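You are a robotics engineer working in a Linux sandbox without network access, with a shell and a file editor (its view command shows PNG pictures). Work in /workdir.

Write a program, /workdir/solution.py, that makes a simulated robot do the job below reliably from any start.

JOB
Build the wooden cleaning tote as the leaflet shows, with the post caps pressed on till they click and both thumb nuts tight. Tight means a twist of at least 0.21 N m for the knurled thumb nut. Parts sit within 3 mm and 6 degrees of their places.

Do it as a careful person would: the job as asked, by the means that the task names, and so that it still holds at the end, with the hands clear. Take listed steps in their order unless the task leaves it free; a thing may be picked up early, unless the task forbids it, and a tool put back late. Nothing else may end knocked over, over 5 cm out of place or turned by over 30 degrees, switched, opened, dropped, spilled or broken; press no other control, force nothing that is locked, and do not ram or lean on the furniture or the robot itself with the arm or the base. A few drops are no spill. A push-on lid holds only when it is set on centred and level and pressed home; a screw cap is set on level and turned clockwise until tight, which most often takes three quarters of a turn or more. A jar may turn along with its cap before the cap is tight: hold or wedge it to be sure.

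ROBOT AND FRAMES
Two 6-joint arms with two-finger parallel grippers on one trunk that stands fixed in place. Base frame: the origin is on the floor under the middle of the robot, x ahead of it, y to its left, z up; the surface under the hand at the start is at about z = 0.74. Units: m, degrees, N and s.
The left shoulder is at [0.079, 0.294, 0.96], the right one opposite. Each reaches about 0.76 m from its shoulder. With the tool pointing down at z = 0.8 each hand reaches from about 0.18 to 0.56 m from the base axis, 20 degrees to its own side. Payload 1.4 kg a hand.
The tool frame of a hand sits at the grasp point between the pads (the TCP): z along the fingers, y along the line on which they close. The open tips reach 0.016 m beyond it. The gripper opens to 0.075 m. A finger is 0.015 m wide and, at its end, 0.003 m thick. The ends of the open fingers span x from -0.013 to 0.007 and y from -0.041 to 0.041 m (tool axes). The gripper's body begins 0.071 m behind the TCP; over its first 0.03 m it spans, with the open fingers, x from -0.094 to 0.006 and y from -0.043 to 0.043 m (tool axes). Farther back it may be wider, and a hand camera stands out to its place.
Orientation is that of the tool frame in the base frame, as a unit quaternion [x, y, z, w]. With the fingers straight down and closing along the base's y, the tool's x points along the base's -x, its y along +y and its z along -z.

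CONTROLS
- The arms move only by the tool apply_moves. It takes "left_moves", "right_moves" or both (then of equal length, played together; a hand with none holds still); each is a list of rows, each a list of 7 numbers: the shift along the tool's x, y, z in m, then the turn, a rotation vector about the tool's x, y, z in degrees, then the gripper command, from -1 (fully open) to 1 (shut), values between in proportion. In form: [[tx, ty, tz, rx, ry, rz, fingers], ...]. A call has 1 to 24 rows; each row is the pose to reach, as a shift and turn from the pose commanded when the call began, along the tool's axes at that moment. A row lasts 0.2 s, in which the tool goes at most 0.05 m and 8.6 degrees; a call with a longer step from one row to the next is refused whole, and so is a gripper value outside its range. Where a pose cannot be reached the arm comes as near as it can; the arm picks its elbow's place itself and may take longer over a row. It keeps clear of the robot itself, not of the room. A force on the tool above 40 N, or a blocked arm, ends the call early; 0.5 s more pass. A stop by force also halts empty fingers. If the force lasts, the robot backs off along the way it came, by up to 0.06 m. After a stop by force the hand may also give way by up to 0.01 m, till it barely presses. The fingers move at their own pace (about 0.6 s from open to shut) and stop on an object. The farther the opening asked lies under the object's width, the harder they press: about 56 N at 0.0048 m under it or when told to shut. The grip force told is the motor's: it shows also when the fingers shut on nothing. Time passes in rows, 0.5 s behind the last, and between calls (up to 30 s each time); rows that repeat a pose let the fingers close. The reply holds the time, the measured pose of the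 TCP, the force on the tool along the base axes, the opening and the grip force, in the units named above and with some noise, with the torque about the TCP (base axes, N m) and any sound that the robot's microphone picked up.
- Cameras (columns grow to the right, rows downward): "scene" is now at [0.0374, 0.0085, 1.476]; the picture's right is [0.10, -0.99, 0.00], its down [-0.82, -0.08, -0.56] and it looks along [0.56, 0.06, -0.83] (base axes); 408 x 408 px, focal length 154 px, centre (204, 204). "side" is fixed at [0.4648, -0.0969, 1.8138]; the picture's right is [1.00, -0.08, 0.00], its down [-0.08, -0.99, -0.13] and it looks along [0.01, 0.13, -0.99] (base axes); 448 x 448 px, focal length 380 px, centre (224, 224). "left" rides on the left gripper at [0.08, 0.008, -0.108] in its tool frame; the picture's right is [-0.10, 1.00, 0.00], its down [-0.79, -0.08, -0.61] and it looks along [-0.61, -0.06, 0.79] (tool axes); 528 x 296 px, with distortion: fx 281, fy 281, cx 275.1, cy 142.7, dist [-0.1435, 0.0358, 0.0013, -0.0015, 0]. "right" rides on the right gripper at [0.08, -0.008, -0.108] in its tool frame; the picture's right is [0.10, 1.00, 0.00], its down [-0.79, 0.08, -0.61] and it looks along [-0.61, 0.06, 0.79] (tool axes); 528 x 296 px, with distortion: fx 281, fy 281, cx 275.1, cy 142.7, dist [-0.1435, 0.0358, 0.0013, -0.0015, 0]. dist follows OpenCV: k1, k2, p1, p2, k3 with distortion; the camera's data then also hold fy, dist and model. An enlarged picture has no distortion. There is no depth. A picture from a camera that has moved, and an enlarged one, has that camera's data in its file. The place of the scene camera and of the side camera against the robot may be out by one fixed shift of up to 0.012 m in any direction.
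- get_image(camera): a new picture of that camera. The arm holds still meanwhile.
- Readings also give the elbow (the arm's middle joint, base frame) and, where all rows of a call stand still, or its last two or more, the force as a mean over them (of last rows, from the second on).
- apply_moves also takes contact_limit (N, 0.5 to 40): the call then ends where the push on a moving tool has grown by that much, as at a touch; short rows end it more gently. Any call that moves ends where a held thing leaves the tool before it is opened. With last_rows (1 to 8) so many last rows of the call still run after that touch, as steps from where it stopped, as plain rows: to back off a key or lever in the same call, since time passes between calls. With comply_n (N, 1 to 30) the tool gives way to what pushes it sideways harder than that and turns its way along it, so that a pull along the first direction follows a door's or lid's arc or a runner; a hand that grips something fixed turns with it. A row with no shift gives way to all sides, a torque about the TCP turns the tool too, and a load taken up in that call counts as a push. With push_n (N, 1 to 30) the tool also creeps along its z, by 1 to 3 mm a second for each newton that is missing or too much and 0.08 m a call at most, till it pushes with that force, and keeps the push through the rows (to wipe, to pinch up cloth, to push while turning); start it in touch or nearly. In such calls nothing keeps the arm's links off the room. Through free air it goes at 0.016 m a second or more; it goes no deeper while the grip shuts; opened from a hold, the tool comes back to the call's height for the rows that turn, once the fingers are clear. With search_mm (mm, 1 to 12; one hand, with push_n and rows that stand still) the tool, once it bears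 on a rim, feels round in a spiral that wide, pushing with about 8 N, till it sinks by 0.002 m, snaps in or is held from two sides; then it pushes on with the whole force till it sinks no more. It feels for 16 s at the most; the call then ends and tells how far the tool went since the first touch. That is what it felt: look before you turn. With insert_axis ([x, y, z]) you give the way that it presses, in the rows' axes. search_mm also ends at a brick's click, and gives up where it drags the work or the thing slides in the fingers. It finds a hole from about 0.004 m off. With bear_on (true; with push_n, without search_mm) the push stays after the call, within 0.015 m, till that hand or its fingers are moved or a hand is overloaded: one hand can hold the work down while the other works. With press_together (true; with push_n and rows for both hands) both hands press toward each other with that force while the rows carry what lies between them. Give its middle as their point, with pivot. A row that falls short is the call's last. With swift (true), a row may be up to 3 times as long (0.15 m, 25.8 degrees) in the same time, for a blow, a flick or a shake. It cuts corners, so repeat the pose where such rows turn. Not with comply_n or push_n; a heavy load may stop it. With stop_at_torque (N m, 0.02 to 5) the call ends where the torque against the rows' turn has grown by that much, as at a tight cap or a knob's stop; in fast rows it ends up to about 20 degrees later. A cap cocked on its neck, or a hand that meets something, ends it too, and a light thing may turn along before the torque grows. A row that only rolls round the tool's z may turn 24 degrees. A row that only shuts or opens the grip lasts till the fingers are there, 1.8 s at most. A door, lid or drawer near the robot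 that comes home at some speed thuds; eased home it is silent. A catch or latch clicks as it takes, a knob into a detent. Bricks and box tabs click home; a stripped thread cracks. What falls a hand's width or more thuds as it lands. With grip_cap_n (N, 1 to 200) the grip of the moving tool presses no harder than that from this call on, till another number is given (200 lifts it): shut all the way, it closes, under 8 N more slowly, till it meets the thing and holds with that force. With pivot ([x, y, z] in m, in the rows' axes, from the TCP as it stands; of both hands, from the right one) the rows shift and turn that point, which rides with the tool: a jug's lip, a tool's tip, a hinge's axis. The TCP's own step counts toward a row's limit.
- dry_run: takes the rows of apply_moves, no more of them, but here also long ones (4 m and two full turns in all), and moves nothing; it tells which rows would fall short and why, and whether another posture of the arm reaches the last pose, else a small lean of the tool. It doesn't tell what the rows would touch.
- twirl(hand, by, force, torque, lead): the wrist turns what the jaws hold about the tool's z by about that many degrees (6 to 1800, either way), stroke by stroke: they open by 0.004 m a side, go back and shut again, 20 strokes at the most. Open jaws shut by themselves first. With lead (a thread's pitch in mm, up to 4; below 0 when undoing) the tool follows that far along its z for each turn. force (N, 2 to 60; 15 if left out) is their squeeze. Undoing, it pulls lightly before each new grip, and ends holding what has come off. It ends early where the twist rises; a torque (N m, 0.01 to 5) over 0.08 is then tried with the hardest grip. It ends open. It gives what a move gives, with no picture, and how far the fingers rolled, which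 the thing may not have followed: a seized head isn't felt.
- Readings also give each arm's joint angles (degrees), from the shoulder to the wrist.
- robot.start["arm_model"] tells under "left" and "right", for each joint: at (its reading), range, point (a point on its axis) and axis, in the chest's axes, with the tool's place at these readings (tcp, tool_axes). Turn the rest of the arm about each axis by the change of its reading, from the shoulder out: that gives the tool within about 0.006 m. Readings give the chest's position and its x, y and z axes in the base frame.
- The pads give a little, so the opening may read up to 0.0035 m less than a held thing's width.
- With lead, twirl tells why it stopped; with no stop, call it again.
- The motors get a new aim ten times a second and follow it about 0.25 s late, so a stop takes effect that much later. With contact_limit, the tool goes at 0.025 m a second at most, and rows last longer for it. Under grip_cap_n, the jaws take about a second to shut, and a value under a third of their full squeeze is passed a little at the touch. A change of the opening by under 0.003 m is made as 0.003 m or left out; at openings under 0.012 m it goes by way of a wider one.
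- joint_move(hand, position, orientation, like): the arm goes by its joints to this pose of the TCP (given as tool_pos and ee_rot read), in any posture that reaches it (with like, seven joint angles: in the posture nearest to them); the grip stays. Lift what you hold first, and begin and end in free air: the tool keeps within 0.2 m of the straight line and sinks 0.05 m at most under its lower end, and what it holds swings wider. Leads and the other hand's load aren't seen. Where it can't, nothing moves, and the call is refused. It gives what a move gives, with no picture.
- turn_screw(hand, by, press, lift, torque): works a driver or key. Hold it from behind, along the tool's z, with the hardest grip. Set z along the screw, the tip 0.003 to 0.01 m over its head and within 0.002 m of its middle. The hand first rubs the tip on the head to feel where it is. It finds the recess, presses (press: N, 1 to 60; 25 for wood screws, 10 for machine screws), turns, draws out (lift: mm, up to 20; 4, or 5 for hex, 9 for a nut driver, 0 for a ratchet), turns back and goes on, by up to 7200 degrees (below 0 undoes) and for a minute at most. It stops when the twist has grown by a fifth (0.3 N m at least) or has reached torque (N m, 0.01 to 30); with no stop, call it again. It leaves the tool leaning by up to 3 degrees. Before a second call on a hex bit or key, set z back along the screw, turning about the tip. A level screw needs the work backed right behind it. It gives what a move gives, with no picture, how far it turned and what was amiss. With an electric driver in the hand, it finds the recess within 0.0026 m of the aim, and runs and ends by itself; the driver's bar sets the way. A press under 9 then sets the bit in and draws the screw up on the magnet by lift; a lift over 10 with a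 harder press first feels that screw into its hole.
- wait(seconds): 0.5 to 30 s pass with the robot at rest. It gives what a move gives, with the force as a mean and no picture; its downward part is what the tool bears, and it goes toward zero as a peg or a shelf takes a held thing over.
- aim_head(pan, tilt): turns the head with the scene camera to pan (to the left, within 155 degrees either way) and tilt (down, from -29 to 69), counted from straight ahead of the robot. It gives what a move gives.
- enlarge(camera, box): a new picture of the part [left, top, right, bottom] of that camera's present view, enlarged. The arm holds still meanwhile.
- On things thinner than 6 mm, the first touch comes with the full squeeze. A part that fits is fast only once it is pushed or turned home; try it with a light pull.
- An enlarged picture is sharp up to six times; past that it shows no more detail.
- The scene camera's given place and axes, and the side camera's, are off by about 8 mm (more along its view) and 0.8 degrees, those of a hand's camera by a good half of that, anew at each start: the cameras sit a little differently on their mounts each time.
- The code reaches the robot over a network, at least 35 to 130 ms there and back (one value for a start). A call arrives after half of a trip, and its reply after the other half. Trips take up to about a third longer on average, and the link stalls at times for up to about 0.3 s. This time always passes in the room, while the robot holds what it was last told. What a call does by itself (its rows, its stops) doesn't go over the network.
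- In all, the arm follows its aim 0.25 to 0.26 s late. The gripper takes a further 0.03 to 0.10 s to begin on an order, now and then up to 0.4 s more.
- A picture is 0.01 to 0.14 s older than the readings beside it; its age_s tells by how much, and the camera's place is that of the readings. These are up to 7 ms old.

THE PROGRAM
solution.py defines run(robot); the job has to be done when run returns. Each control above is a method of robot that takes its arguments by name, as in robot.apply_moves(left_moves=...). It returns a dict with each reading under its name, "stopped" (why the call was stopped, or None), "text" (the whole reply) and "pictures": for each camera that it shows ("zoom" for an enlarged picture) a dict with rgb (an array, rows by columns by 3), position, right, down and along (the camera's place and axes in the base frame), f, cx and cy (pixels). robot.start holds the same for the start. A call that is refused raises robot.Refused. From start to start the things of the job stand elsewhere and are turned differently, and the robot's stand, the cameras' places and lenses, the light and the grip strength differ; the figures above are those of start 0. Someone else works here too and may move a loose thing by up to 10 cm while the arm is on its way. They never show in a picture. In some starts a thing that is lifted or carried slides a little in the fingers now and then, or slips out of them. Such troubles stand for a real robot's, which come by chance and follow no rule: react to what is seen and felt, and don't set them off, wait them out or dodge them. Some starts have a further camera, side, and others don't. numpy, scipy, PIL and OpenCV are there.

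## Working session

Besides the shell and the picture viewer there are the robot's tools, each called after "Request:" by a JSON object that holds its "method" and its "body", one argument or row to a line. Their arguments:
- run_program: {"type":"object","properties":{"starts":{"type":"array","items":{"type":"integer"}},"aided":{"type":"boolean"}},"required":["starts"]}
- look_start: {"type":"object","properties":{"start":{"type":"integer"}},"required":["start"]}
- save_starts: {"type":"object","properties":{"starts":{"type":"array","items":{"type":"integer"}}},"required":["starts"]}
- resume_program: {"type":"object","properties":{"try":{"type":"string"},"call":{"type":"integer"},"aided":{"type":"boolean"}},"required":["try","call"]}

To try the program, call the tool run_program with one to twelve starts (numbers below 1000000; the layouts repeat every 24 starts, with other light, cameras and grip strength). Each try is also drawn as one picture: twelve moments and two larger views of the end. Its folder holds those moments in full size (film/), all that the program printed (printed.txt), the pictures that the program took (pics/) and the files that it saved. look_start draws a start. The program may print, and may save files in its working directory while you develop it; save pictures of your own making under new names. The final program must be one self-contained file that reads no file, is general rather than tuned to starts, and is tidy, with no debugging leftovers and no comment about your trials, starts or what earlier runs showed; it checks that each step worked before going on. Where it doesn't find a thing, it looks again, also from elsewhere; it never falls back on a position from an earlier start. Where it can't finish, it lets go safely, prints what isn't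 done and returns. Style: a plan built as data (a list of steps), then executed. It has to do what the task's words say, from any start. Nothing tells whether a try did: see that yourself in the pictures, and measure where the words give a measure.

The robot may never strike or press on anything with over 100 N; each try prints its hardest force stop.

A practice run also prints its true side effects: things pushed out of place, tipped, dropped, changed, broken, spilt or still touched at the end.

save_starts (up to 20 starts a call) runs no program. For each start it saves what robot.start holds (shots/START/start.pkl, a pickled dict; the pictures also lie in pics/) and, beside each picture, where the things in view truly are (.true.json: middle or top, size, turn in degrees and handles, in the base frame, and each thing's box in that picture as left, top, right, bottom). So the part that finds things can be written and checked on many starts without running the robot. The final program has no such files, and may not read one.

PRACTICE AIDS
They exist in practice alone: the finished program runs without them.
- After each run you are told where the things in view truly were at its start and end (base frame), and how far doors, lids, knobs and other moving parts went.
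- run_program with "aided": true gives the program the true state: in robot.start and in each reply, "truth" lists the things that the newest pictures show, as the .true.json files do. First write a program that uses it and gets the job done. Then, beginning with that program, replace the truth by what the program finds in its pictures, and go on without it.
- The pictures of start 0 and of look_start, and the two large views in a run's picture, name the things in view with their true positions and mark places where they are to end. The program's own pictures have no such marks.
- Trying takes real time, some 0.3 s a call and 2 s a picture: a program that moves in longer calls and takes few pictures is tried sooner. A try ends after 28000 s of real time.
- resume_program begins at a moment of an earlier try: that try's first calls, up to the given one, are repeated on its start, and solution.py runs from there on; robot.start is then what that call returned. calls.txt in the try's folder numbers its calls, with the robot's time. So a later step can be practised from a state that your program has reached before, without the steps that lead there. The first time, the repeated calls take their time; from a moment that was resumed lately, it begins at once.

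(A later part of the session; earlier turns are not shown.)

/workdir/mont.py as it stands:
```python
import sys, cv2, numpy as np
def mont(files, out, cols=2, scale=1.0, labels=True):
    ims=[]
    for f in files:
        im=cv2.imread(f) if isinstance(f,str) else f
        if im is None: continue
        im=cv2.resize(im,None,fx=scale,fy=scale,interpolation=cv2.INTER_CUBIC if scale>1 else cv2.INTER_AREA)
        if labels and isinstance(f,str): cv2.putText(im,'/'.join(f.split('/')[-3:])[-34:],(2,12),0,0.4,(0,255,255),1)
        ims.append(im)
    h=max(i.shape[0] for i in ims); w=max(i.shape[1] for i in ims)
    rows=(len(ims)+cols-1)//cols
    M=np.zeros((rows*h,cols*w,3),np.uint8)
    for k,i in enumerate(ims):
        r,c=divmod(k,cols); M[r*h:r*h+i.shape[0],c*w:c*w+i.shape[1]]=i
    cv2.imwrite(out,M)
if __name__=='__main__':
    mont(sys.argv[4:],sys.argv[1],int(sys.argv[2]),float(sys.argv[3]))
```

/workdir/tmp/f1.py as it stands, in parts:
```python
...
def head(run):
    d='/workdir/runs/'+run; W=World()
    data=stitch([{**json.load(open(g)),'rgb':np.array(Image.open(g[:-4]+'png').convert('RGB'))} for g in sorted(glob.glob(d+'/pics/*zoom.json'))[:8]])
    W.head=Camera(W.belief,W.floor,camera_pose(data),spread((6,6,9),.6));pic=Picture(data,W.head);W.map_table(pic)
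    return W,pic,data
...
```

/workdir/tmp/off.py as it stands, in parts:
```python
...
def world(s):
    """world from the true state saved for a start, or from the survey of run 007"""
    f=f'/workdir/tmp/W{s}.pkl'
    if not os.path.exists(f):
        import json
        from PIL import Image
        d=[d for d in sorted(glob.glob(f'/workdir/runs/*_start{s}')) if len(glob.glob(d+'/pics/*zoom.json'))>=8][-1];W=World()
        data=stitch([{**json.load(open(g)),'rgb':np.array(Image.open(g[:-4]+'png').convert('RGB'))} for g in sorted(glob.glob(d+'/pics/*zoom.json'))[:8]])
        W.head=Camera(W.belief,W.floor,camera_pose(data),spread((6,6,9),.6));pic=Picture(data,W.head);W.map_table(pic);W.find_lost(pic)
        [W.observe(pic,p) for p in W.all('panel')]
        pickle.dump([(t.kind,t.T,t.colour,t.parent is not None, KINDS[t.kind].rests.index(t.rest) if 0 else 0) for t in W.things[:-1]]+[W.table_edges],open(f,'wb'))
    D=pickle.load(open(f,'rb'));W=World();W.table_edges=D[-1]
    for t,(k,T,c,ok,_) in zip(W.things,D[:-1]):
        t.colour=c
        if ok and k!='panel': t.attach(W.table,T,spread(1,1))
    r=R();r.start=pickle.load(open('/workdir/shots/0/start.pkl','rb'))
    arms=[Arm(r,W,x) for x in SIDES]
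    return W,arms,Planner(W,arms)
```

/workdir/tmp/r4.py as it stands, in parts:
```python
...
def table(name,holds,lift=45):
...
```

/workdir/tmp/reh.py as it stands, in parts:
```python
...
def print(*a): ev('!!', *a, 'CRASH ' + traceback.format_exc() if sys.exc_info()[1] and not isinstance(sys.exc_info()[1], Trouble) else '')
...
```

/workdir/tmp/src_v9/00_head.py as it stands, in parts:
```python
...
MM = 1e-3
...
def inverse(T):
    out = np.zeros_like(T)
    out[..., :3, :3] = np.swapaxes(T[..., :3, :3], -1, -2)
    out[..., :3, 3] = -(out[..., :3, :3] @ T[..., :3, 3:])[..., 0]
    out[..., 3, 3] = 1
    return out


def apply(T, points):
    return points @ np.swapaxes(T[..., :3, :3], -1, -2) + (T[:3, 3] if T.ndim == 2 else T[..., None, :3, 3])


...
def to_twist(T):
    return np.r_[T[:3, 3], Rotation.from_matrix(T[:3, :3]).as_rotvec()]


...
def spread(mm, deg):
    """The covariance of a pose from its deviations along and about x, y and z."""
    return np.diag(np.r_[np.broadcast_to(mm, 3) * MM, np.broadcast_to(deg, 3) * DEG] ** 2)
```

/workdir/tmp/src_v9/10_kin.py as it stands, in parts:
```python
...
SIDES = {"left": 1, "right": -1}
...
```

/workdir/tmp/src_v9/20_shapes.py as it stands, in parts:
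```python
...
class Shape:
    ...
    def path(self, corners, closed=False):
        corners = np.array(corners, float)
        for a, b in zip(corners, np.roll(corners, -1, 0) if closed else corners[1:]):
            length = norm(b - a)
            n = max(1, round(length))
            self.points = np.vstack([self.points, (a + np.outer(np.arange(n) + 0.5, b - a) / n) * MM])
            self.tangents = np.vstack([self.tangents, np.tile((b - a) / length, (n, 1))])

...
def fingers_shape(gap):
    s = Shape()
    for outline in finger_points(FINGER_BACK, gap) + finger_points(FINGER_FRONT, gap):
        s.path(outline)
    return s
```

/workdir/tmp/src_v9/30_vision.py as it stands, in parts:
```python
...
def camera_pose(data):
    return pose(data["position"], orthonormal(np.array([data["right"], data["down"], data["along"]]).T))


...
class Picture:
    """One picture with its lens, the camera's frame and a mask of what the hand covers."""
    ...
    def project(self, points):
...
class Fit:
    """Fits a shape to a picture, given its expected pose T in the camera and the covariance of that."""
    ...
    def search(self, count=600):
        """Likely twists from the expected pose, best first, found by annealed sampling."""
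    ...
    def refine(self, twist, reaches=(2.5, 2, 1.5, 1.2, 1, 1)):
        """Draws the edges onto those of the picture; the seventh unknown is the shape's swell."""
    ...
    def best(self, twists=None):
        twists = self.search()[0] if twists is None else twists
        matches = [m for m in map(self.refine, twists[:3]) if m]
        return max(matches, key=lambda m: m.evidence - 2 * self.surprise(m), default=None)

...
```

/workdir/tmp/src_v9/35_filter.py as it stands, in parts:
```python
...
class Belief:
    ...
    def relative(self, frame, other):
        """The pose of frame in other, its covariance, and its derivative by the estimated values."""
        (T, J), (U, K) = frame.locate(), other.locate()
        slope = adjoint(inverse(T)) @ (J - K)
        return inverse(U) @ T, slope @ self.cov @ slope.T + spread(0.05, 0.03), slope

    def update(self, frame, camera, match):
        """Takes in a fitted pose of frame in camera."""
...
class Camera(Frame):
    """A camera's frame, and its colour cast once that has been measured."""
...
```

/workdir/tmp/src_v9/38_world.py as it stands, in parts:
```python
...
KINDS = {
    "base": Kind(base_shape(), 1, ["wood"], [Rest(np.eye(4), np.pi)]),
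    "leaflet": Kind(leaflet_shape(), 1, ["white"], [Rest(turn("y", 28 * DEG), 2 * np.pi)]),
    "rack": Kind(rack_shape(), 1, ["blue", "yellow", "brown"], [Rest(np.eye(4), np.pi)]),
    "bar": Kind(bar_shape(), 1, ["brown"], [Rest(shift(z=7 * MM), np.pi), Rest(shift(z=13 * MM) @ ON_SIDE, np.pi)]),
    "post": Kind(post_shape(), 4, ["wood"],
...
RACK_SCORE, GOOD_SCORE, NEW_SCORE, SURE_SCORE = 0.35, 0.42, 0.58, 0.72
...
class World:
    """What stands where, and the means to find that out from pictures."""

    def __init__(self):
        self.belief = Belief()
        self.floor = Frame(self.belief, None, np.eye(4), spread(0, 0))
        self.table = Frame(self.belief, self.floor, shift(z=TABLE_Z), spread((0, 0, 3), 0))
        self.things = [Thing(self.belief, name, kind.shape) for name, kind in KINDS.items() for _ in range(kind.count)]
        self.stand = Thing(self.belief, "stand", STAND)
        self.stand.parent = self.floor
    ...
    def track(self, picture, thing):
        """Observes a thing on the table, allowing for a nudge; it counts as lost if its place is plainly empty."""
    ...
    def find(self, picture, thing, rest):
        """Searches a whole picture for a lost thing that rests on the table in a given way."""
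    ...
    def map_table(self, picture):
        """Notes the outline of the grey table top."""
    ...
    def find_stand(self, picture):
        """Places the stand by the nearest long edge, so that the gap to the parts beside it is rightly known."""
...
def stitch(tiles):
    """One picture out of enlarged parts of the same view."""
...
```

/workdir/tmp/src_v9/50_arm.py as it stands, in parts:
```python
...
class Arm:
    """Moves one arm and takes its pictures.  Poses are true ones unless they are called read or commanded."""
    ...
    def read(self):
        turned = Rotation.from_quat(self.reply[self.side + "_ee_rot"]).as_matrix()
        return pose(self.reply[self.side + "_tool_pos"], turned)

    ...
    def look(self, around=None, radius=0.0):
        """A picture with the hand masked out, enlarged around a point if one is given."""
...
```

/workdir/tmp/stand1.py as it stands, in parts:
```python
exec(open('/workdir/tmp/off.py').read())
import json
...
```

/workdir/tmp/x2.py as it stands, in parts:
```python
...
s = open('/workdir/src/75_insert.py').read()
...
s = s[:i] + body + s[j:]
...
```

```bash
cd /workdir && cat src/35_filter.py; sed -n 147,206p src/30_vision.py
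```

```text
# ------------------------------------------------------------------ filter

class Belief:
    """The joint covariance of everything that is estimated."""

    def __init__(self):
        self.cov, self.members = np.zeros((0, 0)), []

    def add(self, member, cov):
        n = len(self.cov)
        self.members.append(member)
        self.cov = np.pad(self.cov, (0, len(cov)))
        self.cov[n:, n:] = cov
        return slice(n, n + len(cov))

    def reset(self, at, cov):
        self.cov[at] = self.cov[:, at] = 0
        self.cov[at, at] = cov

    def relative(self, frame, other):
        """The pose of frame in other, its covariance, and its derivative by the estimated values."""
        (T, J), (U, K) = frame.locate(), other.locate()
        slope = adjoint(inverse(T)) @ (J - K)
        return inverse(U) @ T, slope @ self.cov @ slope.T + spread(0.05, 0.03), slope

    def update(self, frame, camera, match):
        """Takes in a fitted pose of frame in camera."""
        T, cov, slope = self.relative(frame, camera)
        weight = np.linalg.inv(cov)
        gain = self.cov @ slope.T @ weight
        goal = T @ from_twist(slope @ gain @ to_twist(inverse(T) @ match.T))
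        for target in (match.T, goal, goal):
            change = gain @ to_twist(inverse(inverse(camera.world()) @ frame.world()) @ target)
            for member in self.members:
                member.correct(change[member.at])
        self.cov -= gain @ (cov - np.linalg.inv(weight + match.information)) @ gain.T
        self.cov = (self.cov + self.cov.T) / 2


class Frame:
    """An estimated pose T in a parent frame."""

    def __init__(self, belief, parent, T, cov):
        self.belief, self.parent, self.T = belief, parent, T
        self.at = belief.add(self, cov)

    def attach(self, parent, T, cov):
        self.parent, self.T = parent, T
        self.belief.reset(self.at, cov)

    def loosen(self, cov):
        self.belief.cov[self.at, self.at] += cov

    def correct(self, change):
        if change.any():
            self.T = self.T @ from_twist(change)

    def world(self):
        return self.parent.world() @ self.T if self.parent else self.T

    def locate(self):
        T, J = self.parent.locate() if self.parent else (np.eye(4), np.zeros((6, len(self.belief.cov))))
        J[:, self.at] += adjoint(T @ self.T)
        return T @ self.T, J


class Camera(Frame):
    """A camera's frame, and its colour cast once that has been measured."""

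    cast = None


class Tool:
    """The true tool frame: the joints as read, plus the play, offset and scale error of each."""

    PLAY = np.array([0.15, 0.1, 0.15, 0.15, 0.2, 0.1]) * DEG
    OFFSET = np.array([1.0, 1.7, 1.7, 2.2, 2.2, 2.2]) * DEG
    SCALE = np.array([0.5, 0.7, 0.4, 0.3, 0.3, 0.15]) * DEG
    MIDDLE = np.array([0, 20, 90, 65, 0, 0]) * DEG

    def __init__(self, belief, side, q):
        self.belief, self.side, self.q = belief, side, q
        self.errors = np.zeros(18)
        self.at = belief.add(self, np.diag(np.r_[self.PLAY, self.OFFSET, self.SCALE] ** 2))

    def true(self, q):
        play, offset, scale = self.errors.reshape(3, 6)
        return q + play + offset + scale * (q - self.MIDDLE)

    def as_read(self, q_true):
        play, offset, scale = self.errors.reshape(3, 6)
        return (q_true - play - offset + scale * self.MIDDLE) / (1 + scale)

    def moved(self, q):
        """Takes a new reading; the play of each joint is forgotten as it turns."""
        keep = np.exp(-np.abs(q - self.q) / (10 * DEG))
        play = slice(self.at.start, self.at.start + 6)
        cov = self.belief.cov
        cov[play] *= keep[:, None]
        cov[:, play] *= keep
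        cov[play, play] += np.diag(self.PLAY ** 2 * (1 - keep ** 2) + np.minimum(np.abs(q - self.q), 0.1 * DEG) ** 2)
        self.errors[:6] *= keep
        self.q = q

    def correct(self, change):
        self.errors += change

    def world(self):
        return forward(self.side, self.true(self.q))

    def locate(self):
        q = self.true(self.q)
        T, J = forward(self.side, q), np.zeros((6, len(self.belief.cov)))
        J[:, self.at] = adjoint(T) @ joint_twists(self.side, q) @ np.c_[np.eye(6), np.eye(6), np.diag(q - self.MIDDLE)]
        return T, J


    def search(self, count=600):
        """Likely twists from the expected pose, best first, found by annealed sampling."""
        points, tangents, _ = self.visible(self.T, 160)
        if len(points) < 12:
            return [], 0
        u, normals, flow = self.linearise(self.T, points, tangents)
        bins = np.round(np.arctan2(normals[:, 1], normals[:, 0]) * 8 / np.pi).astype(int) % 8
        stiffness = np.einsum("nij,nik->jk", flow, flow) / len(u)
        top = int(np.clip(np.log2(np.sqrt(np.trace(stiffness @ self.cov)) / 2), 0, 4))
        twists, cov = np.zeros((1, 6)), self.cov * 1.5
        for level in (top, *range(top, -1, -1), 0):
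            fresh = RANDOM.normal(size=(count, 6)) @ np.linalg.cholesky(cov).T
            twists = np.vstack([twists, twists[RANDOM.integers(len(twists), size=count)] + fresh])
            maps = self.picture.edge_map(level)
            cells = ((u + (twists @ flow.reshape(-1, 6).T).reshape(len(twists), -1, 2)) / 2 ** level + 0.5).astype(int)
            rows, columns = (np.clip(cells[..., k], 0, maps.shape[2 - k] - 1) for k in (1, 0))
            scores = maps[bins, rows, columns].mean(1) / 255 - 0.002 * ((twists @ self.weight) * twists).sum(1)
            apart = twists @ np.linalg.cholesky(stiffness + 1e-6 * np.eye(6)) / 2 ** level
            ranked, best = np.argsort(-scores)[:200], []
            while len(ranked) and len(best) < 12:
                best.append(ranked[0])
                ranked = ranked[norm(apart[ranked] - apart[ranked[0]]) > 1.5]
            twists, cov = twists[best], np.linalg.inv(self.weight + stiffness / 4 ** level)
        return twists, scores[best[0]]

    def refine(self, twist, reaches=(2.5, 2, 1.5, 1.2, 1, 1)):
        """Draws the edges onto those of the picture; the seventh unknown is the shape's swell."""
        T, weight = self.T @ from_twist(twist), block_diag(self.weight, 1)
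        for k, reach in enumerate(reaches):
            if k % 3 == 0:
                points, tangents, length = self.visible(T, 500)
                if len(points) < 12:
                    return None
            u, normals, flow = self.linearise(T, points, tangents)
            slope = np.einsum("ni,nij->nj", normals, flow)
            slope = np.c_[slope, slope[:, 1] * np.sign(points[:, 1]) * self.shape.swell]
            offset, strength = self.picture.nearest_edges(u, normals, reach)
            twist, step = np.r_[to_twist(inverse(self.T) @ T), 0], np.zeros(7)
            for _ in range(3):
                w = strength / (1 + ((offset - slope @ step) / (0.6 * reach)) ** 2) ** 2
                w *= min(length / 3, 80) / len(w) / 0.4 ** 2
                H = slope.T @ (slope * w[:, None])
                step = np.linalg.solve(H + weight, slope.T @ (w * offset) - weight @ twist)
            T = T @ from_twist(step[:6])
        score = (strength * np.exp(-0.5 * ((offset - slope @ step) / 0.7) ** 2)).mean()
        return Match(T, H[:6, :6] - np.outer(H[6, :6], H[6, :6]) / (H[6, 6] + 1), score, (score - 0.3) * length)

    def best(self, twists=None):
        twists = self.search()[0] if twists is None else twists
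        matches = [m for m in map(self.refine, twists[:3]) if m]
        return max(matches, key=lambda m: m.evidence - 2 * self.surprise(m), default=None)

    def surprise(self, match):
        twist = to_twist(inverse(self.T) @ match.T)
        return twist @ self.weight @ twist

    def plausible(self, match):
        """Whether a match is near enough, and has the more evidence the farther off it is."""
        return self.surprise(match) < 50 and match.evidence > 2 * norm(match.T[:3, 3] - self.T[:3, 3]) / MM
```

```bash
cd /workdir && cat > tmp/stand2.py <<'E'
exec(open('/workdir/tmp/off.py').read())
import json
from PIL import Image
def load(g): return {**json.load(open(g)),'rgb':np.array(Image.open(g[:-4]+'png').convert('RGB'))}
def pics(d): return sorted([g for g in glob.glob(d+'/pics/*.json') if 'true' not in g], key=lambda g:int(os.path.basename(g).split('_')[0]))
class Rob:
    def get_image(s,camera): return {'pictures':{camera:s.cur}}
def replay(d, upto=10, stand=True):
    P=pics(d); W=World()
    data=stitch([load(g) for g in P if 'zoom' in g][:8]) if 0 else stitch([load(g) for g in [g for g in P if 'zoom' in g][:8]])
    W.head=Camera(W.belief,W.floor,camera_pose(data),spread((6,6,9),.6));pic=Picture(data,W.head);W.map_table(pic)
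    if stand: W.find_stand(pic)
    x0=W.stand.world()[0,3]
    W.find(pic,W.base,KINDS['base'].rests[0])
    r=Rob(); r.start=pickle.load(open('/workdir/shots/0/start.pkl','rb')); arms={x:Arm(r,W,x) for x in SIDES}
    hand=[g for g in P if not os.path.basename(g).startswith('000') and ('left' in g or 'right' in g)]
    n=0
    for side in SIDES:
        L=[g for g in hand if side in os.path.basename(g)][:6]
        a=arms[side]
        for k,g in enumerate(L):
            r.cur=load(g); p=a.look()
            if k==0:
                T,cov,_=W.belief.relative(a.tool,a.camera); m=Fit(p,fingers_shape(.075),T,cov).best()
                if m and m.score>.6: W.belief.update(a.tool,a.camera,m)
            else: n+=bool(W.track(p,W.base))
    return W,pic,arms,r,x0,n
if __name__=='__main__':
  for d in sys.argv[1:]:
    W,pic,arms,r,x0,n=replay(d)
    e=apply(inverse(W.head.world())@W.stand.world(),np.array([(.162,y,.86) for y in np.linspace(-.35,.35,60)]))
    im=np.ascontiguousarray(np.clip(pic.rgb[:,:,::-1],0,255).astype(np.uint8))
    for u in pic.project(e).round().astype(int):
        cv2.circle(im,tuple(map(int,u)),1,(0,0,255),-1)
    v=int(pic.project(e)[:,1].mean())
    c=im[max(v-90,0):v+50,im.shape[1]//2-400:im.shape[1]//2+400].copy(); cv2.putText(c,d[-12:],(3,15),0,.5,(0,255,255),1)
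    cv2.imwrite('/workdir/tmp/sd_%s.png'%d.split('/')[-1],c)
    print(d[-12:],'stand x first %.1f after %.1f +- %.1f'%(x0*1e3,apply(W.stand.world(),np.array([.162,0,.86]))[0]*1e3-162,np.sqrt(W.belief.cov[W.stand.at,W.stand.at][0,0])*1e3),n,'table %.1f'%(W.table.world()[2,3]*1e3),flush=True)
E
rm -f tmp/sd_*; (OMP_NUM_THREADS=1 python3 tmp/stand2.py runs/035_start* > tmp/sa.txt 2>&1 &) ; OMP_NUM_THREADS=1 python3 tmp/stand2.py runs/034_start* > tmp/sb.txt 2>&1; sleep 5; cat tmp/sa.txt tmp/sb.txt; python3 mont.py tmp/m.png 2 1.0 tmp/sd_*.png
```

```text
035_start109 stand x first -3.4 after 4.4 +- 1.3 10 table 740.8
035_start201 stand x first -1.3 after 2.1 +- 1.4 10 table 737.1
035_start202 stand x first 16.8 after 44.1 +- 1.7 10 table 741.1
035_start212 stand x first -1.1 after -10.5 +- 1.5 10 table 738.8
035_start213 stand x first 0.1 after 9.9 +- 1.5 10 table 739.6
035_start214 stand x first 1.8 after -1.5 +- 1.4 10 table 738.8
035_start215 stand x first 4.2 after -0.2 +- 1.5 10 table 738.3
035_start216 stand x first 7.5 after 13.5 +- 2.1 10 table 739.6
035_start217 stand x first -3.8 after 4.8 +- 1.4 10 table 740.4
035_start218 stand x first 1.1 after 7.2 +- 1.2 10 table 740.8
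/035_start77 stand x first 0.0 after 8.3 +- 1.6 10 table 738.9
/035_start87 stand x first 0.0 after 0.0 +- 0.0 10 table 740.5
034_start200 stand x first -0.5 after 6.5 +- 1.7 10 table 739.7
034_start201 stand x first -1.3 after 2.4 +- 1.4 10 table 736.9
034_start202 stand x first 16.8 after 44.3 +- 1.8 10 table 741.2
034_start203 stand x first 10.8 after -9.7 +- 1.1 10 table 739.2
034_start204 stand x first 2.1 after -7.1 +- 2.2 10 table 741.1
034_start205 stand x first -7.1 after 4.4 +- 1.4 10 table 740.2
034_start206 stand x first 1.8 after 4.4 +- 1.5 10 table 742.1
034_start207 stand x first 3.6 after 16.4 +- 1.4 10 table 739.9
034_start208 stand x first -0.1 after -5.0 +- 1.8 10 table 740.0
034_start209 stand x first 4.8 after 16.6 +- 1.7 10 table 740.6
034_start210 stand x first 0.2 after -9.6 +- 1.5 10 table 741.2
034_start211 stand x first 2.6 after -3.7 +- 2.0 10 table 740.8
```

View /workdir/tmp/m.png

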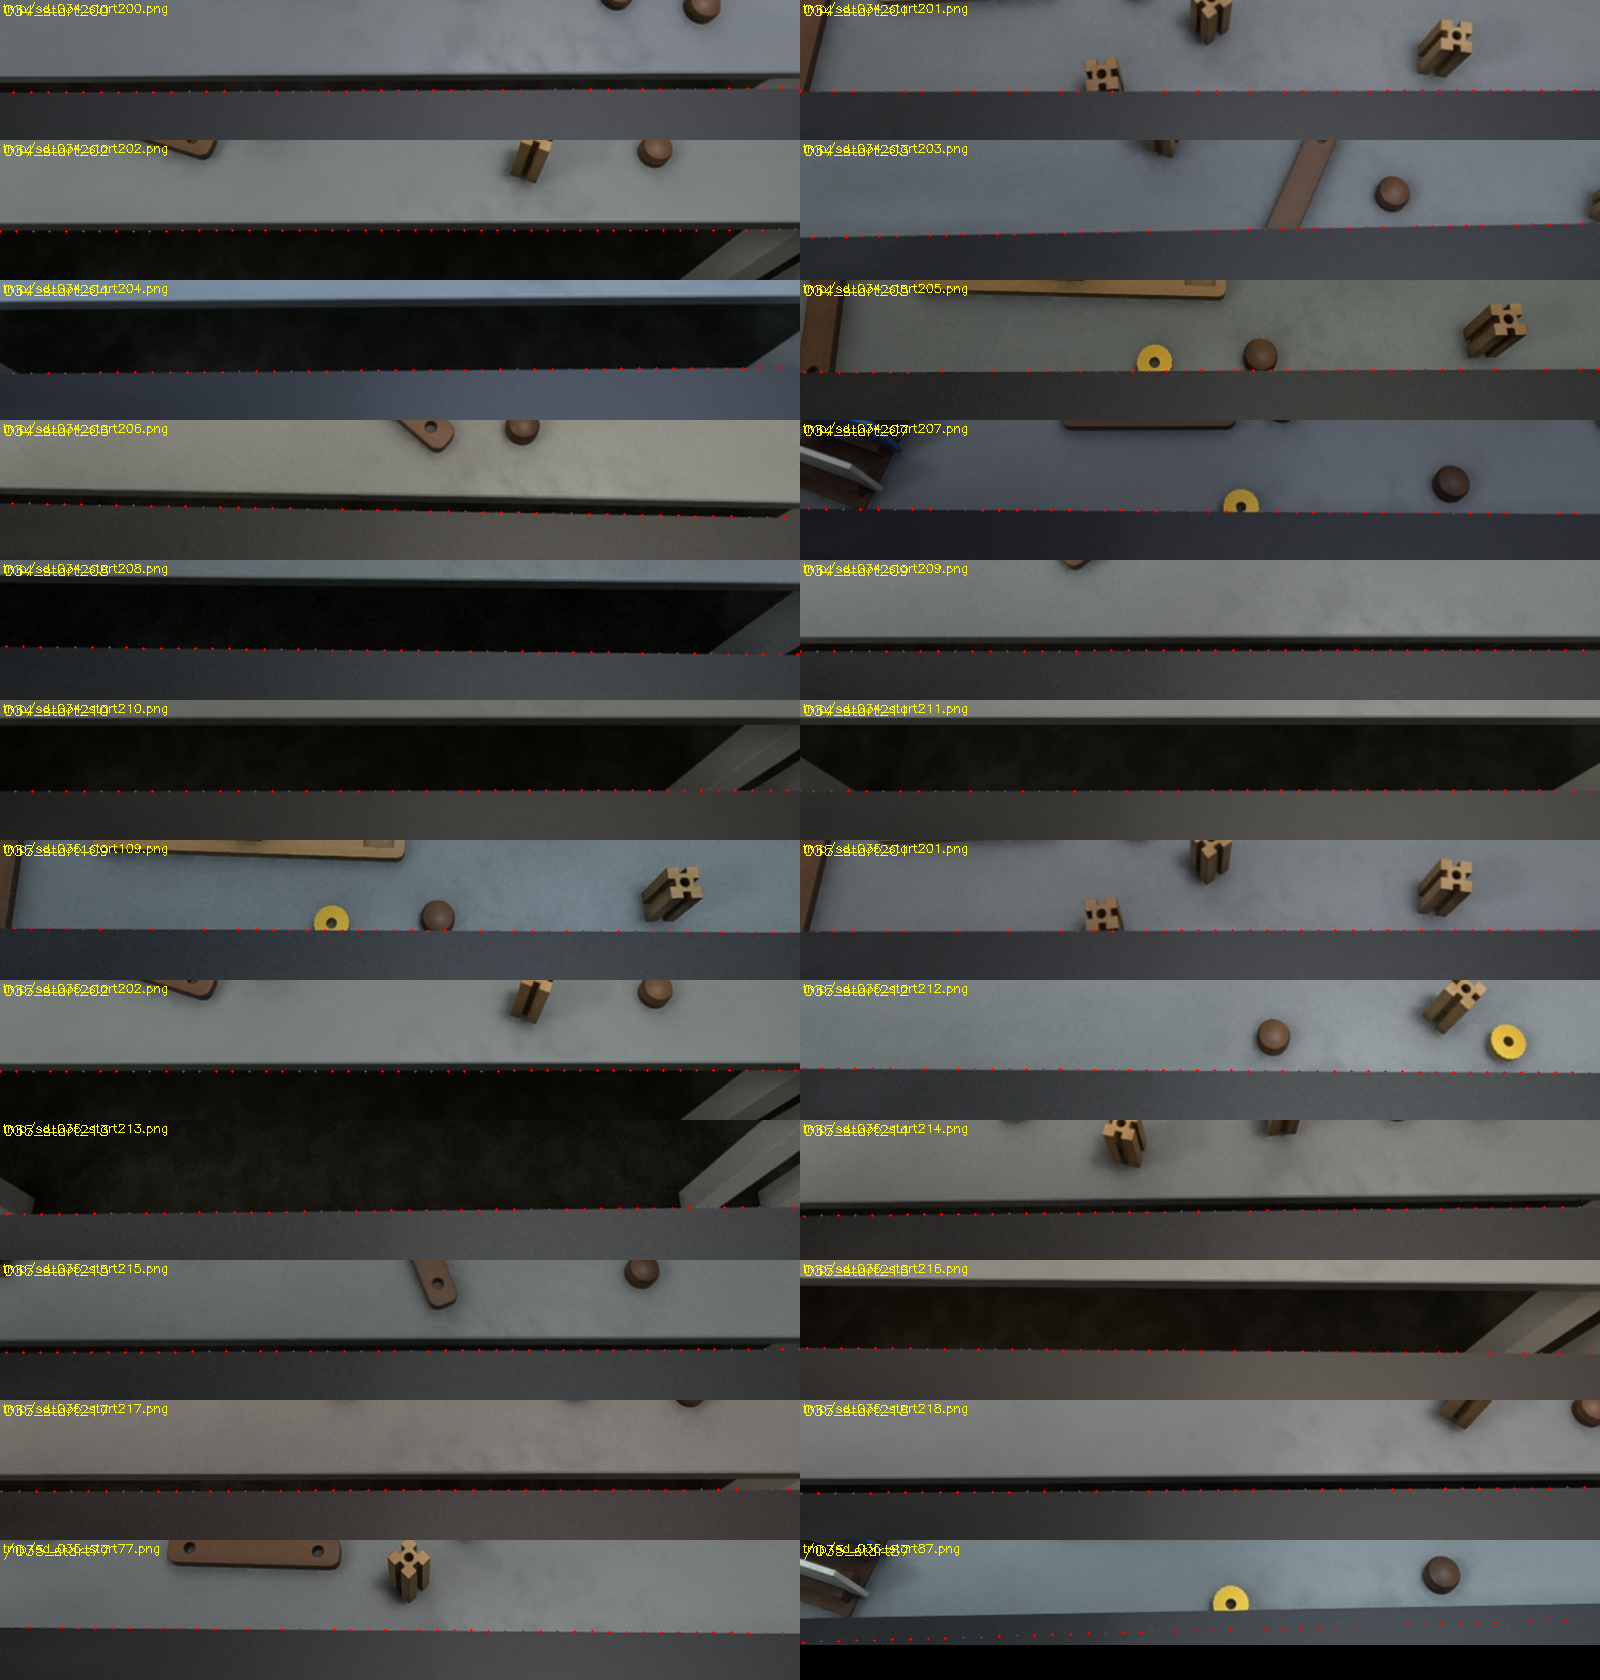

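```bash
cd /workdir && grep -n "JOINT_" src/10_kin.py | head; ./sh.sh 035 77 "STEP put in the corner post 1" 0 150 | grep -v "route\|see#.*\(cap\|nut\|rack\|leaflet\|bar\|panel\)\|find \|settle True" | cut -c1-120 | head -120
```

```text
6:JOINT_AXES = "zyyyxz"
7:JOINT_LOW = np.array([-125, -45, 32, -87, -70, -115]) * DEG
8:JOINT_HIGH = np.array([125, 100, 170, 87, 70, 115]) * DEG
9:JOINT_SPARE = np.array([8, 8, 14, 8, 8, 8]) * DEG
10:JOINT_EASE = np.array([20, 15, 28, 10, 30, 20]) * DEG
18:    for k, (link, axis) in enumerate(zip(links, JOINT_AXES)):
48:    spare = np.minimum(q - JOINT_LOW, JOINT_HIGH - q) / JOINT_EASE
57:    return np.stack([adjoint(back @ F)[:, 3 + "xyz".index(a)] for F, a in zip(frames, JOINT_AXES)], 1)
[79 152] STEP put in the corner post 1 real 299 cpu 52
[79 152] carry 0.7 right
[81 160] swing l p[79. 513. 981.] q[86. -3. 107. 78. 3. 4.]
[82 166] swing r p[379. -91. 855.] q[34. 25. 101. 45. 12. 52.]
[83 166] see#44 post True s0.75 e353 su4 tier0/1 wood d [-2.2 -1.9 -2.1 -0.6 0. 0.3] 
[83 166] see#45 base True s0.81 e246 su6 tier0/1 wood d [-0.1 -3.7 0.3 -0.1 0.1 0.2] 
[83 166] see nut None
[83 166] see nut None
[84 166] see#49 post True s0.76 e525 su1 tier0/1 wood d [-0.2 0. 0.2 0. -0.1 -0.1] 
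[88 172] grip 23.2
[89 172] see#50 post True s0.75 e638 su1 tier0/3 wood d [-0.3 -0. -0.7 0.2 -0.5 -0.3] 
[91 175] see#51 post True s0.83 e758 su0 tier0/3 wood d [0.2 0. -0.1 0. -0.1 0. ] 
[92 180] .20 [2.7 -0.6 117.3] lag [1.6 2.1 -5.5] F [-3.2 -2.9 -1.6]
[92 180] swing r p[413. -4. 935.] q[41. 40. 59. 69. -8. -37.]
[93 180] see#52 base True s0.68 e594 su1 tier0/3 wood d [1.7 1.6 -0.9 -0.1 -0.1 -0.2] 
[94 180] see#53 post True s0.60 e361 su5 tier1/3 wood d [-1.2 -0.3 1. -0.3 -1. -0.1] 
[94 180] see#54 base True s0.78 e896 su2 tier0/1 wood d [-0.3 -1.1 0. 0. 0. 0.1] 
[95 183] .4 [-2.7 0.8 104.4] lag [-1.4 -2.4 -1.6] F [-1.8 -1.3 -0.4]
[96 184] .1 [-0.6 -0.4 99.3] lag [-1.1 -2.9 2.4] F [-5.1 -4.2 -2.5]
[97 185] .1 [-0.4 0.7 101.9] lag [-2.1 -3.1 2.6] F [-2.3 -0.7 -2. ]
[98 186] .2 [0. -0.8 93.6] lag [0.9 -0.1 1.3] F [5.1 3.7 2.4]
[99 186] see#55 post True s0.65 e411 su1 tier0/3 wood d [0. 0.1 -0. 0.1 0.1 -0.1] 
[99 186] see#56 base True s0.78 e969 su1 tier0/1 wood d [0.6 1. -0. -0. 0. -0.2] 
[100 187] .1 [0.3 -0.7 93.7] lag [1.4 0.4 -0.7] F [-1.6 -3.2 -1.4]
[101 188] .1 [0.5 -0.1 93.7] lag [1.5 0.8 -2.7] F [-0.1 1.1 -0.3]
[102 189] .1 [-1.3 0.3 93.5] lag [1.1 -0.2 -4.5] F [2.8 2.5 2.3]
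[103 190] .1 [0.6 -0.4 88.8] lag [1.6 0.4 -1.7] F [-2.8 -1.3 1.9]
[104 191] .1 [-0.2 -0.8 89.7] lag [2.1 0.1 -1. ] F [2.9 3.7 0.8]
[105 192] .1 [-0.3 -0.4 90.4] lag [2.2 -0.1 -0.7] F [-2.4 -1.8 -0.8]
[105 192] settle False [-0.3 0.4 -0.6 -0.3 0.4 -0.6]
[106 193] .4 [-0.2 0.2 88.8] lag [1.7 0.2 -7.1] F [0.3 -0.4 0.9]
[107 197] .16 [0.1 0.1 80.6] lag [1.7 0.5 -0.5] F [6.1 5.1 1.7]
[107 197] lower post True 80.6
[108 198] .4 [1.6 0.8 66.5] lag [1.3 2.3 -3.6] F [5.4 5. 0.7]
[109 200] .4 [1.2 -0.7 53.2] lag [2.6 1.5 -4.4] F [1. 0.7 0. ]
[110 201] .4 [1.1 -0.8 46.4] lag [2.7 1.4 -10.8] F [-0.1 -0.9 2.4]
[111 202] .4 [0.9 -0.8 42.3] lag [2.8 1.3 -13.5] F [0.4 -0.6 2.4]
[112 204] .4 [0.7 -0.9 40.3] lag [2.9 1.1 -15.6] F [-2.1 -0.9 3.2]
[113 208] .16 [1.1 -1.1 39.5] lag [2.4 1.4 -7.9] F [-2.5 -3.2 1.7]
[114 212] .16 [1.7 -0. 37.2] lag [1.8 2.1 -6.4] F [-10.3 -9. 0.5]
[114 212] lower post False 37.2
[115 215] .15 [0.6 -0. 91. ] lag [1.3 0.8 4.2] F [-1.4 -2.5 -1.7]
[116 215] see#57 post True s0.58 e328 su1 tier0/3 wood d [0.1 0. -0.1 0. 0. -0.1] 
[116 215] see#58 base True s0.78 e935 su0 tier0/1 wood d [0. -0.5 0.1 -0. -0. 0.2] 
[117 218] .4 [-0.1 0.4 86.8] lag [1. 0.6 0.2] F [2.1 1.7 -0.1]
[118 219] .4 [0.3 -0.2 82.3] lag [1. 1.2 0.2] F [2.2 1.4 0.2]
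[119 220] .4 [0.2 -0.5 79.9] lag [1.2 1. -1.9] F [0.8 1.1 0.7]
[119 220] lower post True 79.9
[120 222] .4 [0.6 -0.7 68. ] lag [1.6 1.4 -1.4] F [2.2 1.2 0. ]
[121 223] .4 [0.9 -0.5 60.8] lag [1.7 1.7 -6. ] F [0.7 -0.7 -0.1]
[122 225] .4 [1. -0.7 55. ] lag [1.8 1.7 -7.4] F [0. -0.5 0.8]
[123 226] .4 [0.9 -0.7 49.9] lag [1.8 1.7 -8.1] F [1.3 0.5 1.3]
[124 228] .4 [1. -0.9 47. ] lag [2. 1.7 -10.3] F [1.7 0.2 2.7]
[125 231] .16 [1.2 -0.5 46.7] lag [1.8 2. -3.9] F [-3.5 -4.2 -1.1]
[126 235] .16 [1.1 -0.7 46.5] lag [1.9 2. -4. ] F [-1.3 -0.1 0.9]
[126 235] lower post False 46.5
[127 239] .14 [-0.8 0.8 98. ] lag [0.3 0.6 1.7] F [0.2 0.1 -0.9]
[127 239] PRINT put in the corner post 1: the post does not go in 
[130 248] swing r p[79. -514. 979.] q[-85. -4. 109. 76. 0. -2.]
[138 248] see#59 base True s0.87 e2503 su1 tier0/1 wood d [-0.6 -0. 0.5 0.1 -0.1 -0.1] 
[138 248] see#63 post True s0.87 e558 su0 tier0/1 wood d [-0. 0. -0. 0. -0. 0.] 
[138 248] see#64 post True s0.89 e484 su0 tier0/1 wood d [0.1 0. -0.1 0. -0. -0. ] 
[138 248] see#65 post True s0.84 e425 su0 tier0/1 wood d [0. -0. -0. -0. -0. -0.] 
[138 248] survey missing []
[138 248] recover missing []
[140 259] .30 [3.8 4.9 106.2] lag [-3.9 4. 5.7] F [-8.7 -7.2 -3.5]
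[140 259] swing r p[420. -4. 924.] q[41. 43. 56. 70. -7. -37.]
[141 259] see#79 base True s0.70 e632 su1 tier0/3 wood d [1.8 0.6 -1.6 0.1 -0.2 0.1] 
[142 259] see#80 post True s0.65 e412 su0 tier0/3 wood d [0.1 -0. -0. -0. 0.1 -0.1] 
[142 259] see#81 base True s0.78 e923 su1 tier0/1 wood d [-0.5 -0.3 0.3 -0.1 0.1 -0. ] 
[143 261] .2 [1.1 -0.2 98.2] lag [-0.1 0.2 4.6] F [-1.7 -1.4 -1.6]
[144 262] .1 [0.5 -0.3 101.2] lag [-0.1 0.3 5.2] F [2.9 2.1 -0.5]
[145 263] .2 [0.2 -0.7 96.1] lag [0.6 0.1 -1.1] F [1.7 1.7 0.3]
[146 263] see#82 post True s0.71 e479 su0 tier0/3 wood d [-0.1 -0. 0. 0. 0. -0.1] 
[146 263] see#83 base True s0.78 e961 su0 tier0/1 wood d [0.1 0.4 0.1 -0. 0. -0.1] 
[147 265] .1 [-0.9 0.5 94.3] lag [-0.2 -0.4 -3.1] F [9. 7.9 2.5]
[148 266] .1 [-0.3 -0.8 90.4] lag [0.6 -0.7 -1.8] F [1.9 1.4 0.2]
[149 266] .1 [-0. -0.6 90.6] lag [0.9 -0.8 -1.5] F [0.1 0.2 -0.4]
[150 268] .4 [-0.4 -0.4 86.8] lag [1.2 -0.7 -5.7] F [5.7 2.6 3.3]
[151 269] .4 [0.4 0.1 80.5] lag [1.1 0. -3.2] F [2. 1.7 0.2]
[151 269] lower post True 80.5
[152 271] .4 [0.7 0.3 68.3] lag [1.2 0.4 -6.2] F [0.9 0. 0.9]
[153 272] .4 [1.3 0.2 58.3] lag [1.2 0.8 -8.4] F [0.3 -0.3 0.8]
[154 274] .4 [1.3 -0.4 49.5] lag [1.8 0.7 -9.6] F [-0.2 0.5 2.1]
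[155 275] .4 [0.9 -0.2 44.4] lag [1.7 0.3 -13.4] F [1.8 -0.5 5.3]
[156 277] .4 [1.5 0.5 40. ] lag [1.4 1.4 -13.9] F [0. -1.1 2.7]
[157 278] .4 [1.4 0.3 37.4] lag [1.5 1.1 -15.8] F [0.5 0. 4. ]
[158 282] .16 [1.1 0.1 37.2] lag [1.5 0.7 -9.2] F [-1.5 -2.1 -0.1]
[159 286] .16 [1.1 0.4 35.9] lag [1.2 1. -8.1] F [-2.3 -2.7 0.1]
[159 286] lower post False 35.9
[160 290] .16 [0.2 2. 93.1] lag [-0.8 0.3 1.4] F [2.4 2.1 -0.9]
[161 290] see#84 post True s0.60 e354 su0 tier0/3 wood d [0.1 0. -0.2 -0. 0. -0. ] 
[161 290] see#85 base True s0.77 e919 su0 tier0/1 wood d [0.1 0.1 0. -0.1 0. 0.1] 
[162 291] .1 [0. -0.2 92.7] lag [-0.4 0.1 0.2] F [-1. -0.2 -0.9]
[163 292] .1 [0. -0.1 92.7] lag [-0.4 0. -1.1] F [-0.7 -0.7 -1.1]
[164 293] .1 [-0.2 -0.5 91.6] lag [-0. -0.3 -1.2] F [5. 4.4 1.1]
[165 294] .4 [-0.2 -0.3 84.3] lag [0.1 0. -1.9] F [1.8 1.6 -0.1]
[166 296] .4 [-0. -0.6 77.7] lag [0.4 0.1 -2.6] F [1.8 0.2 0.1]
[166 296] lower post True 77.7
[167 297] .4 [0.4 -0.6 66. ] lag [0.7 0.5 -6.5] F [0.9 0. 0.6]
[168 299] .4 [0.7 -0.4 55. ] lag [0.9 1. -7.2] F [-0.2 -0.1 2.1]
[169 300] .4 [1.1 -0.3 45.8] lag [0.7 1.3 -8.9] F [0.4 -0.2 2.3]
[170 302] .4 [1. -0.6 39.6] lag [1.1 1. -11.9] F [0.2 -0.4 3.1]
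[171 303] .4 [1. -0.3 36.9] lag [0.8 1.2 -15.5] F [-1.2 -0.4 3.5]
[172 307] .16 [1.3 0.7 36.2] lag [-0.1 1.8 -8.4] F [-7.7 -6. 0. ]
[173 311] .16 [1.1 -0.2 33.5] lag [1. 1.6 -6.4] F [-2.8 -2.7 -0.4]
[173 311] lower post False 33.5
[174 315] .16 [-0.2 1. 93.2] lag [-1. 0.2 1.5] F [0.6 0.4 -0.9]
[174 315] PRINT put in the corner post 1: the post does not go in 
[177 324] swing r p[80. -512. 979.] q[-85. -4. 109. 76. 0. -1.]
[185 324] see#86 base True s0.88 e2531 su0 tier0/1 wood d [-0.2 -0.1 0.3 0. -0.1 -0.1] 
[185 324] see#90 post True s0.86 e555 su0 tier0/1 wood d [0. 0. -0. 0. -0. 0.] 
[185 324] see#91 post True s0.90 e490 su0 tier0/1 wood d [0. 0. -0.1 0. -0. -0. ] 
[185 324] see#92 post True s0.83 e422 su0 tier0/1 wood d [0. -0. -0. 0. -0. 0.] 
```

```bash
cd /workdir && cat > tmp/stand3.py <<'E'
exec(open('/workdir/tmp/off.py').read())
import json
from PIL import Image
def load(g): return {**json.load(open(g)),'rgb':np.array(Image.open(g[:-4]+'png').convert('RGB'))}
def pics(d): return sorted([g for g in glob.glob(d+'/pics/*zoom.json') if 'true' not in g], key=lambda g:int(os.path.basename(g).split('_')[0]))
def old(fit):
    for plainest, nearer in itertools.product(fit.search()[0][:1], np.arange(24, -1, -1) * MM):
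        match = fit.refine(plainest - np.r_[nearer, np.zeros(5)], (1.5, 1, 1))
        if match and match.score > NEW_SCORE: return match
def new(fit):
    matches = [fit.refine(twist, (4, 3, 2.5, 2, 1.5, 1)) for _ in range(4) for twist in fit.search()[0][:1]]
    plainest = max(filter(None, matches), key=lambda match: match.evidence, default=None)
    for nearer in np.arange(44, -1, -1) * MM if plainest else ():
        match = fit.refine(to_twist(inverse(fit.T) @ plainest.T) - np.r_[nearer, np.zeros(5)], (1.5, 1, 1))
        if match and match.score > NEW_SCORE: return match
for d in sys.argv[1:]:
    P=pics(d)
    if len(P)<8: continue
    W=World(); data=stitch([load(g) for g in P[:8]])
    W.head=Camera(W.belief,W.floor,camera_pose(data),spread((6,6,9),.6));pic=Picture(data,W.head)
    fit=W.fit(pic,W.stand); e=np.array([.162,0,.86]); out=[]
    for f in (old,new):
        r=[]
        for k in range(5):
            m=f(fit)
            if m:
                p=apply(m.T,e); p=W.head.world()[:3,:3]@p; r.append('%3.0f/%2.0f'%((W.head.T[0,3]+p[0]*(.86-W.head.T[2,3])/p[2])*1e3-162,m.score*100))
            else: r.append('  -   ')
        out.append(' '.join(r))
    print(d[-12:],' | '.join(out),flush=True)
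E
(OMP_NUM_THREADS=1 python3 tmp/stand3.py runs/035_start* runs/032_start* runs/030_start* > tmp/sa.txt 2>&1 &) ; OMP_NUM_THREADS=1 python3 tmp/stand3.py runs/034_start* runs/031_start* runs/029_start* > tmp/sb.txt 2>&1; sleep 12; cat tmp/sa.txt tmp/sb.txt
```

```text
035_start109  -7/96  -7/96  -7/96  -7/96  -7/96 |  -7/96  -7/96  -7/96  -7/96  -7/96
035_start201  -3/94  -3/94  -3/94  -3/94  -3/94 |  -3/94  -3/94  -3/94  -3/94  -3/94
035_start202  37/97  37/97  37/97  37/97  37/97 |  37/97  37/97  37/97  37/97  37/97
035_start212  -2/96  -2/96  -2/96  -2/96  -2/95 |  -2/96  -2/96  -2/96  -2/96  -2/96
035_start213   0/94   0/94   0/94   0/94   0/94 |   0/94   0/94   0/94   0/94   0/94
035_start214   4/92   4/92   4/92   4/92   4/92 |   4/92   4/92   4/92   4/92   4/92
035_start215   9/91   9/91   9/91   9/91   9/91 |   9/91   9/91   9/91   9/91   9/91
035_start216  16/92  16/92  16/92  16/92  16/92 |  16/92  16/92  16/92  16/92  16/92
035_start217  -8/96  -8/96  -8/96  -8/96  -8/96 |  -8/96  -8/96  -8/96  -8/96  -8/96
035_start218   2/94   2/94   2/94   2/94   2/94 |   2/94   2/94   2/94   2/94   2/94
/035_start77  -1/61   0/98   0/98   0/98   0/98 |   0/98   0/98   0/98   0/98   0/98
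/035_start87   -    -25/96 -25/96 -25/96 -25/96 | -25/96 -25/96 -25/96 -25/96 -25/96
032_start102  11/96  11/96  11/96  11/96  11/96 |  11/97  11/97  11/97  11/97  11/97
032_start109  -7/96  -7/96  -7/96  -7/96  -7/96 |  -7/96  -7/96  -7/96  -7/96  -7/96
/032_start72  23/98  23/72  23/98  23/98  23/98 |  23/98  23/98  23/98  23/98  23/98
/032_start76  -2/92  -2/92  43/94  -2/92  43/94 |  43/94  43/94  43/94  43/94  -2/92
/032_start77  -1/61  -1/58   0/98   0/98   0/98 |   0/98   0/98   0/98   0/98   0/98
/032_start81  -5/95  -5/95  -5/95  -5/95  -5/79 |  -5/95  -5/95  -5/95  -5/95  -5/95
/032_start83   3/96   3/95   3/96   3/96   3/95 |   3/96   3/96   3/96   3/96   3/96
/032_start85 -10/96 -10/96 -10/96 -10/96 -10/96 | -10/96 -10/96 -10/96 -10/96 -10/96
/032_start87 -25/96   -    -25/96 -25/96 -25/96 | -25/96 -25/96 -25/96 -25/96 -25/96
/032_start91  36/77  36/93  36/93  36/93  36/93 |  36/93  36/93  36/93  36/93  36/93
/032_start92 -11/97 -11/97 -11/97 -11/97 -11/97 | -11/97 -11/97 -11/97 -11/97 -11/97
/032_start93   8/94   8/94   8/94   8/94   8/94 |   8/94   8/94   8/94   8/94   8/94
/030_start48   0/90   0/90   0/90   0/90   0/90 |  47/95  47/95  47/95   0/90   0/90
/030_start49  13/93  13/93  13/93  13/93  13/93 |  13/93  13/93  13/93  13/93  13/93
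/030_start50   2/92   2/92   2/92   2/92   2/92 |   2/92   2/92   2/92   2/92   2/92
/030_start51  -5/94  -5/94  -5/94  -5/94  -5/94 |  -5/94  -5/94  -5/94  -5/94  -5/94
/030_start52  -3/87  44/95  -3/87  -3/87  44/95 |  44/95  44/95  44/95  44/95  44/95
/030_start53  13/97  13/97  13/97  13/97  13/97 |  13/97  13/97  13/97  13/97  13/97
/030_start55   4/91   4/91  51/96   4/91   4/91 |   4/91   4/91   4/91   4/91   4/91
/030_start56 -11/93 -11/93 -11/93 -11/93 -11/93 | -11/93 -11/93 -11/93 -11/93 -11/93
/030_start57   9/95   9/95   9/95   9/95   9/95 |   9/95   9/95   9/95   9/95   9/95
/030_start58  13/93  13/85  13/93  13/92  13/93 |  13/93  13/93  13/93  13/93  13/93
034_start200  -1/78  -1/95  -1/95  -1/95  -1/95 |  -1/95  -1/95  -1/95  -1/95  -1/95
034_start201  -3/93  -3/95  -3/95  -3/86  -3/95 |  -3/95  -3/95  -3/95  -3/95  -3/95
034_start202 -11/90  37/96 -11/90 -11/90 -11/90 |  37/96  37/96  37/96  37/96  37/96
034_start203  24/95  24/95  24/95  24/85  24/95 |  24/95  24/95  24/95  24/95  24/95
034_start204   4/90   4/90   4/90   4/90   4/90 |   4/90   4/90   4/90   4/90   4/90
034_start205 -15/65 -15/95 -15/95 -15/95 -15/95 | -15/96 -15/96 -15/96 -15/95 -15/95
034_start206   4/92   4/92   4/92   4/92   4/92 |   4/92   4/92   4/92   4/92   4/92
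034_start207   8/94   8/94   8/94   8/94   8/94 |   8/95   8/95   8/95   8/95   8/95
034_start208  44/96  -0/89  -0/89  44/96  -0/89 |  44/96  44/96  44/96  -0/89  44/96
034_start209  10/92  10/92  10/92  10/92  10/92 |  10/92  10/92  10/92  10/92  10/92
034_start210   0/92   0/93   0/92   0/92   0/92 |   0/92  46/97   0/92   0/92   0/92
034_start211   6/91   6/91   6/91   6/91   6/91 |   6/91   6/91   6/91   6/91   6/91
031_start113  -2/91  -2/91  -2/91  -2/91  -2/91 |  -2/91  -2/91  -2/91  -2/91  -2/91
/031_start64  11/93  11/93  11/93  11/93  11/93 |  11/93  11/93  11/93  11/93  11/93
/031_start66  -3/92  -3/92  42/94  -3/92  -3/78 |  42/94  42/94  42/94  42/94  42/94
/031_start67  37/93  37/93  37/93  37/93  37/93 |  37/93  37/93  37/93  37/93  37/93
/031_start68   5/98   4/60   5/98   5/98   5/98 |   5/98   5/98   5/98   5/98   5/98
/031_start69   2/95   2/95   2/95   2/95   2/95 |   2/95   2/95   2/95   2/95   2/95
/031_start70   3/96   3/96   3/96   3/96   3/97 |   3/97   3/97   3/97   3/97   3/97
/031_start71   3/93   3/93   3/93   3/93   3/93 |   3/93   3/93   3/93   3/93   3/93
/031_start78   6/96   6/96   6/96   6/97   6/96 |   6/97   6/97   6/97   6/97   6/97
/031_start84   9/93   9/93   9/93   9/93   9/93 |   9/93   9/93   9/93   9/93   9/93
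/031_start85 -10/96 -10/96 -10/96 -10/96 -10/96 | -10/96 -10/96 -10/96 -10/96 -10/96
/031_start86  13/95  13/95  13/82  13/95  13/95 |  13/95  13/95  13/95  13/95  13/95
/029_start14  15/60  15/94  15/94  15/94  15/94 |  15/94  15/94  15/94  15/94  15/94
s/029_start2   1/92   1/92   1/92   1/92   1/92 |   1/92   1/92   1/92   1/92   1/92
/029_start20   1/98   1/99   1/98   1/98   1/98 |   1/98   1/98   1/98   1/98   1/98
s/029_start5   4/97   3/60   3/60   4/97   3/60 |   4/97   4/97   4/97   4/97   4/97
```

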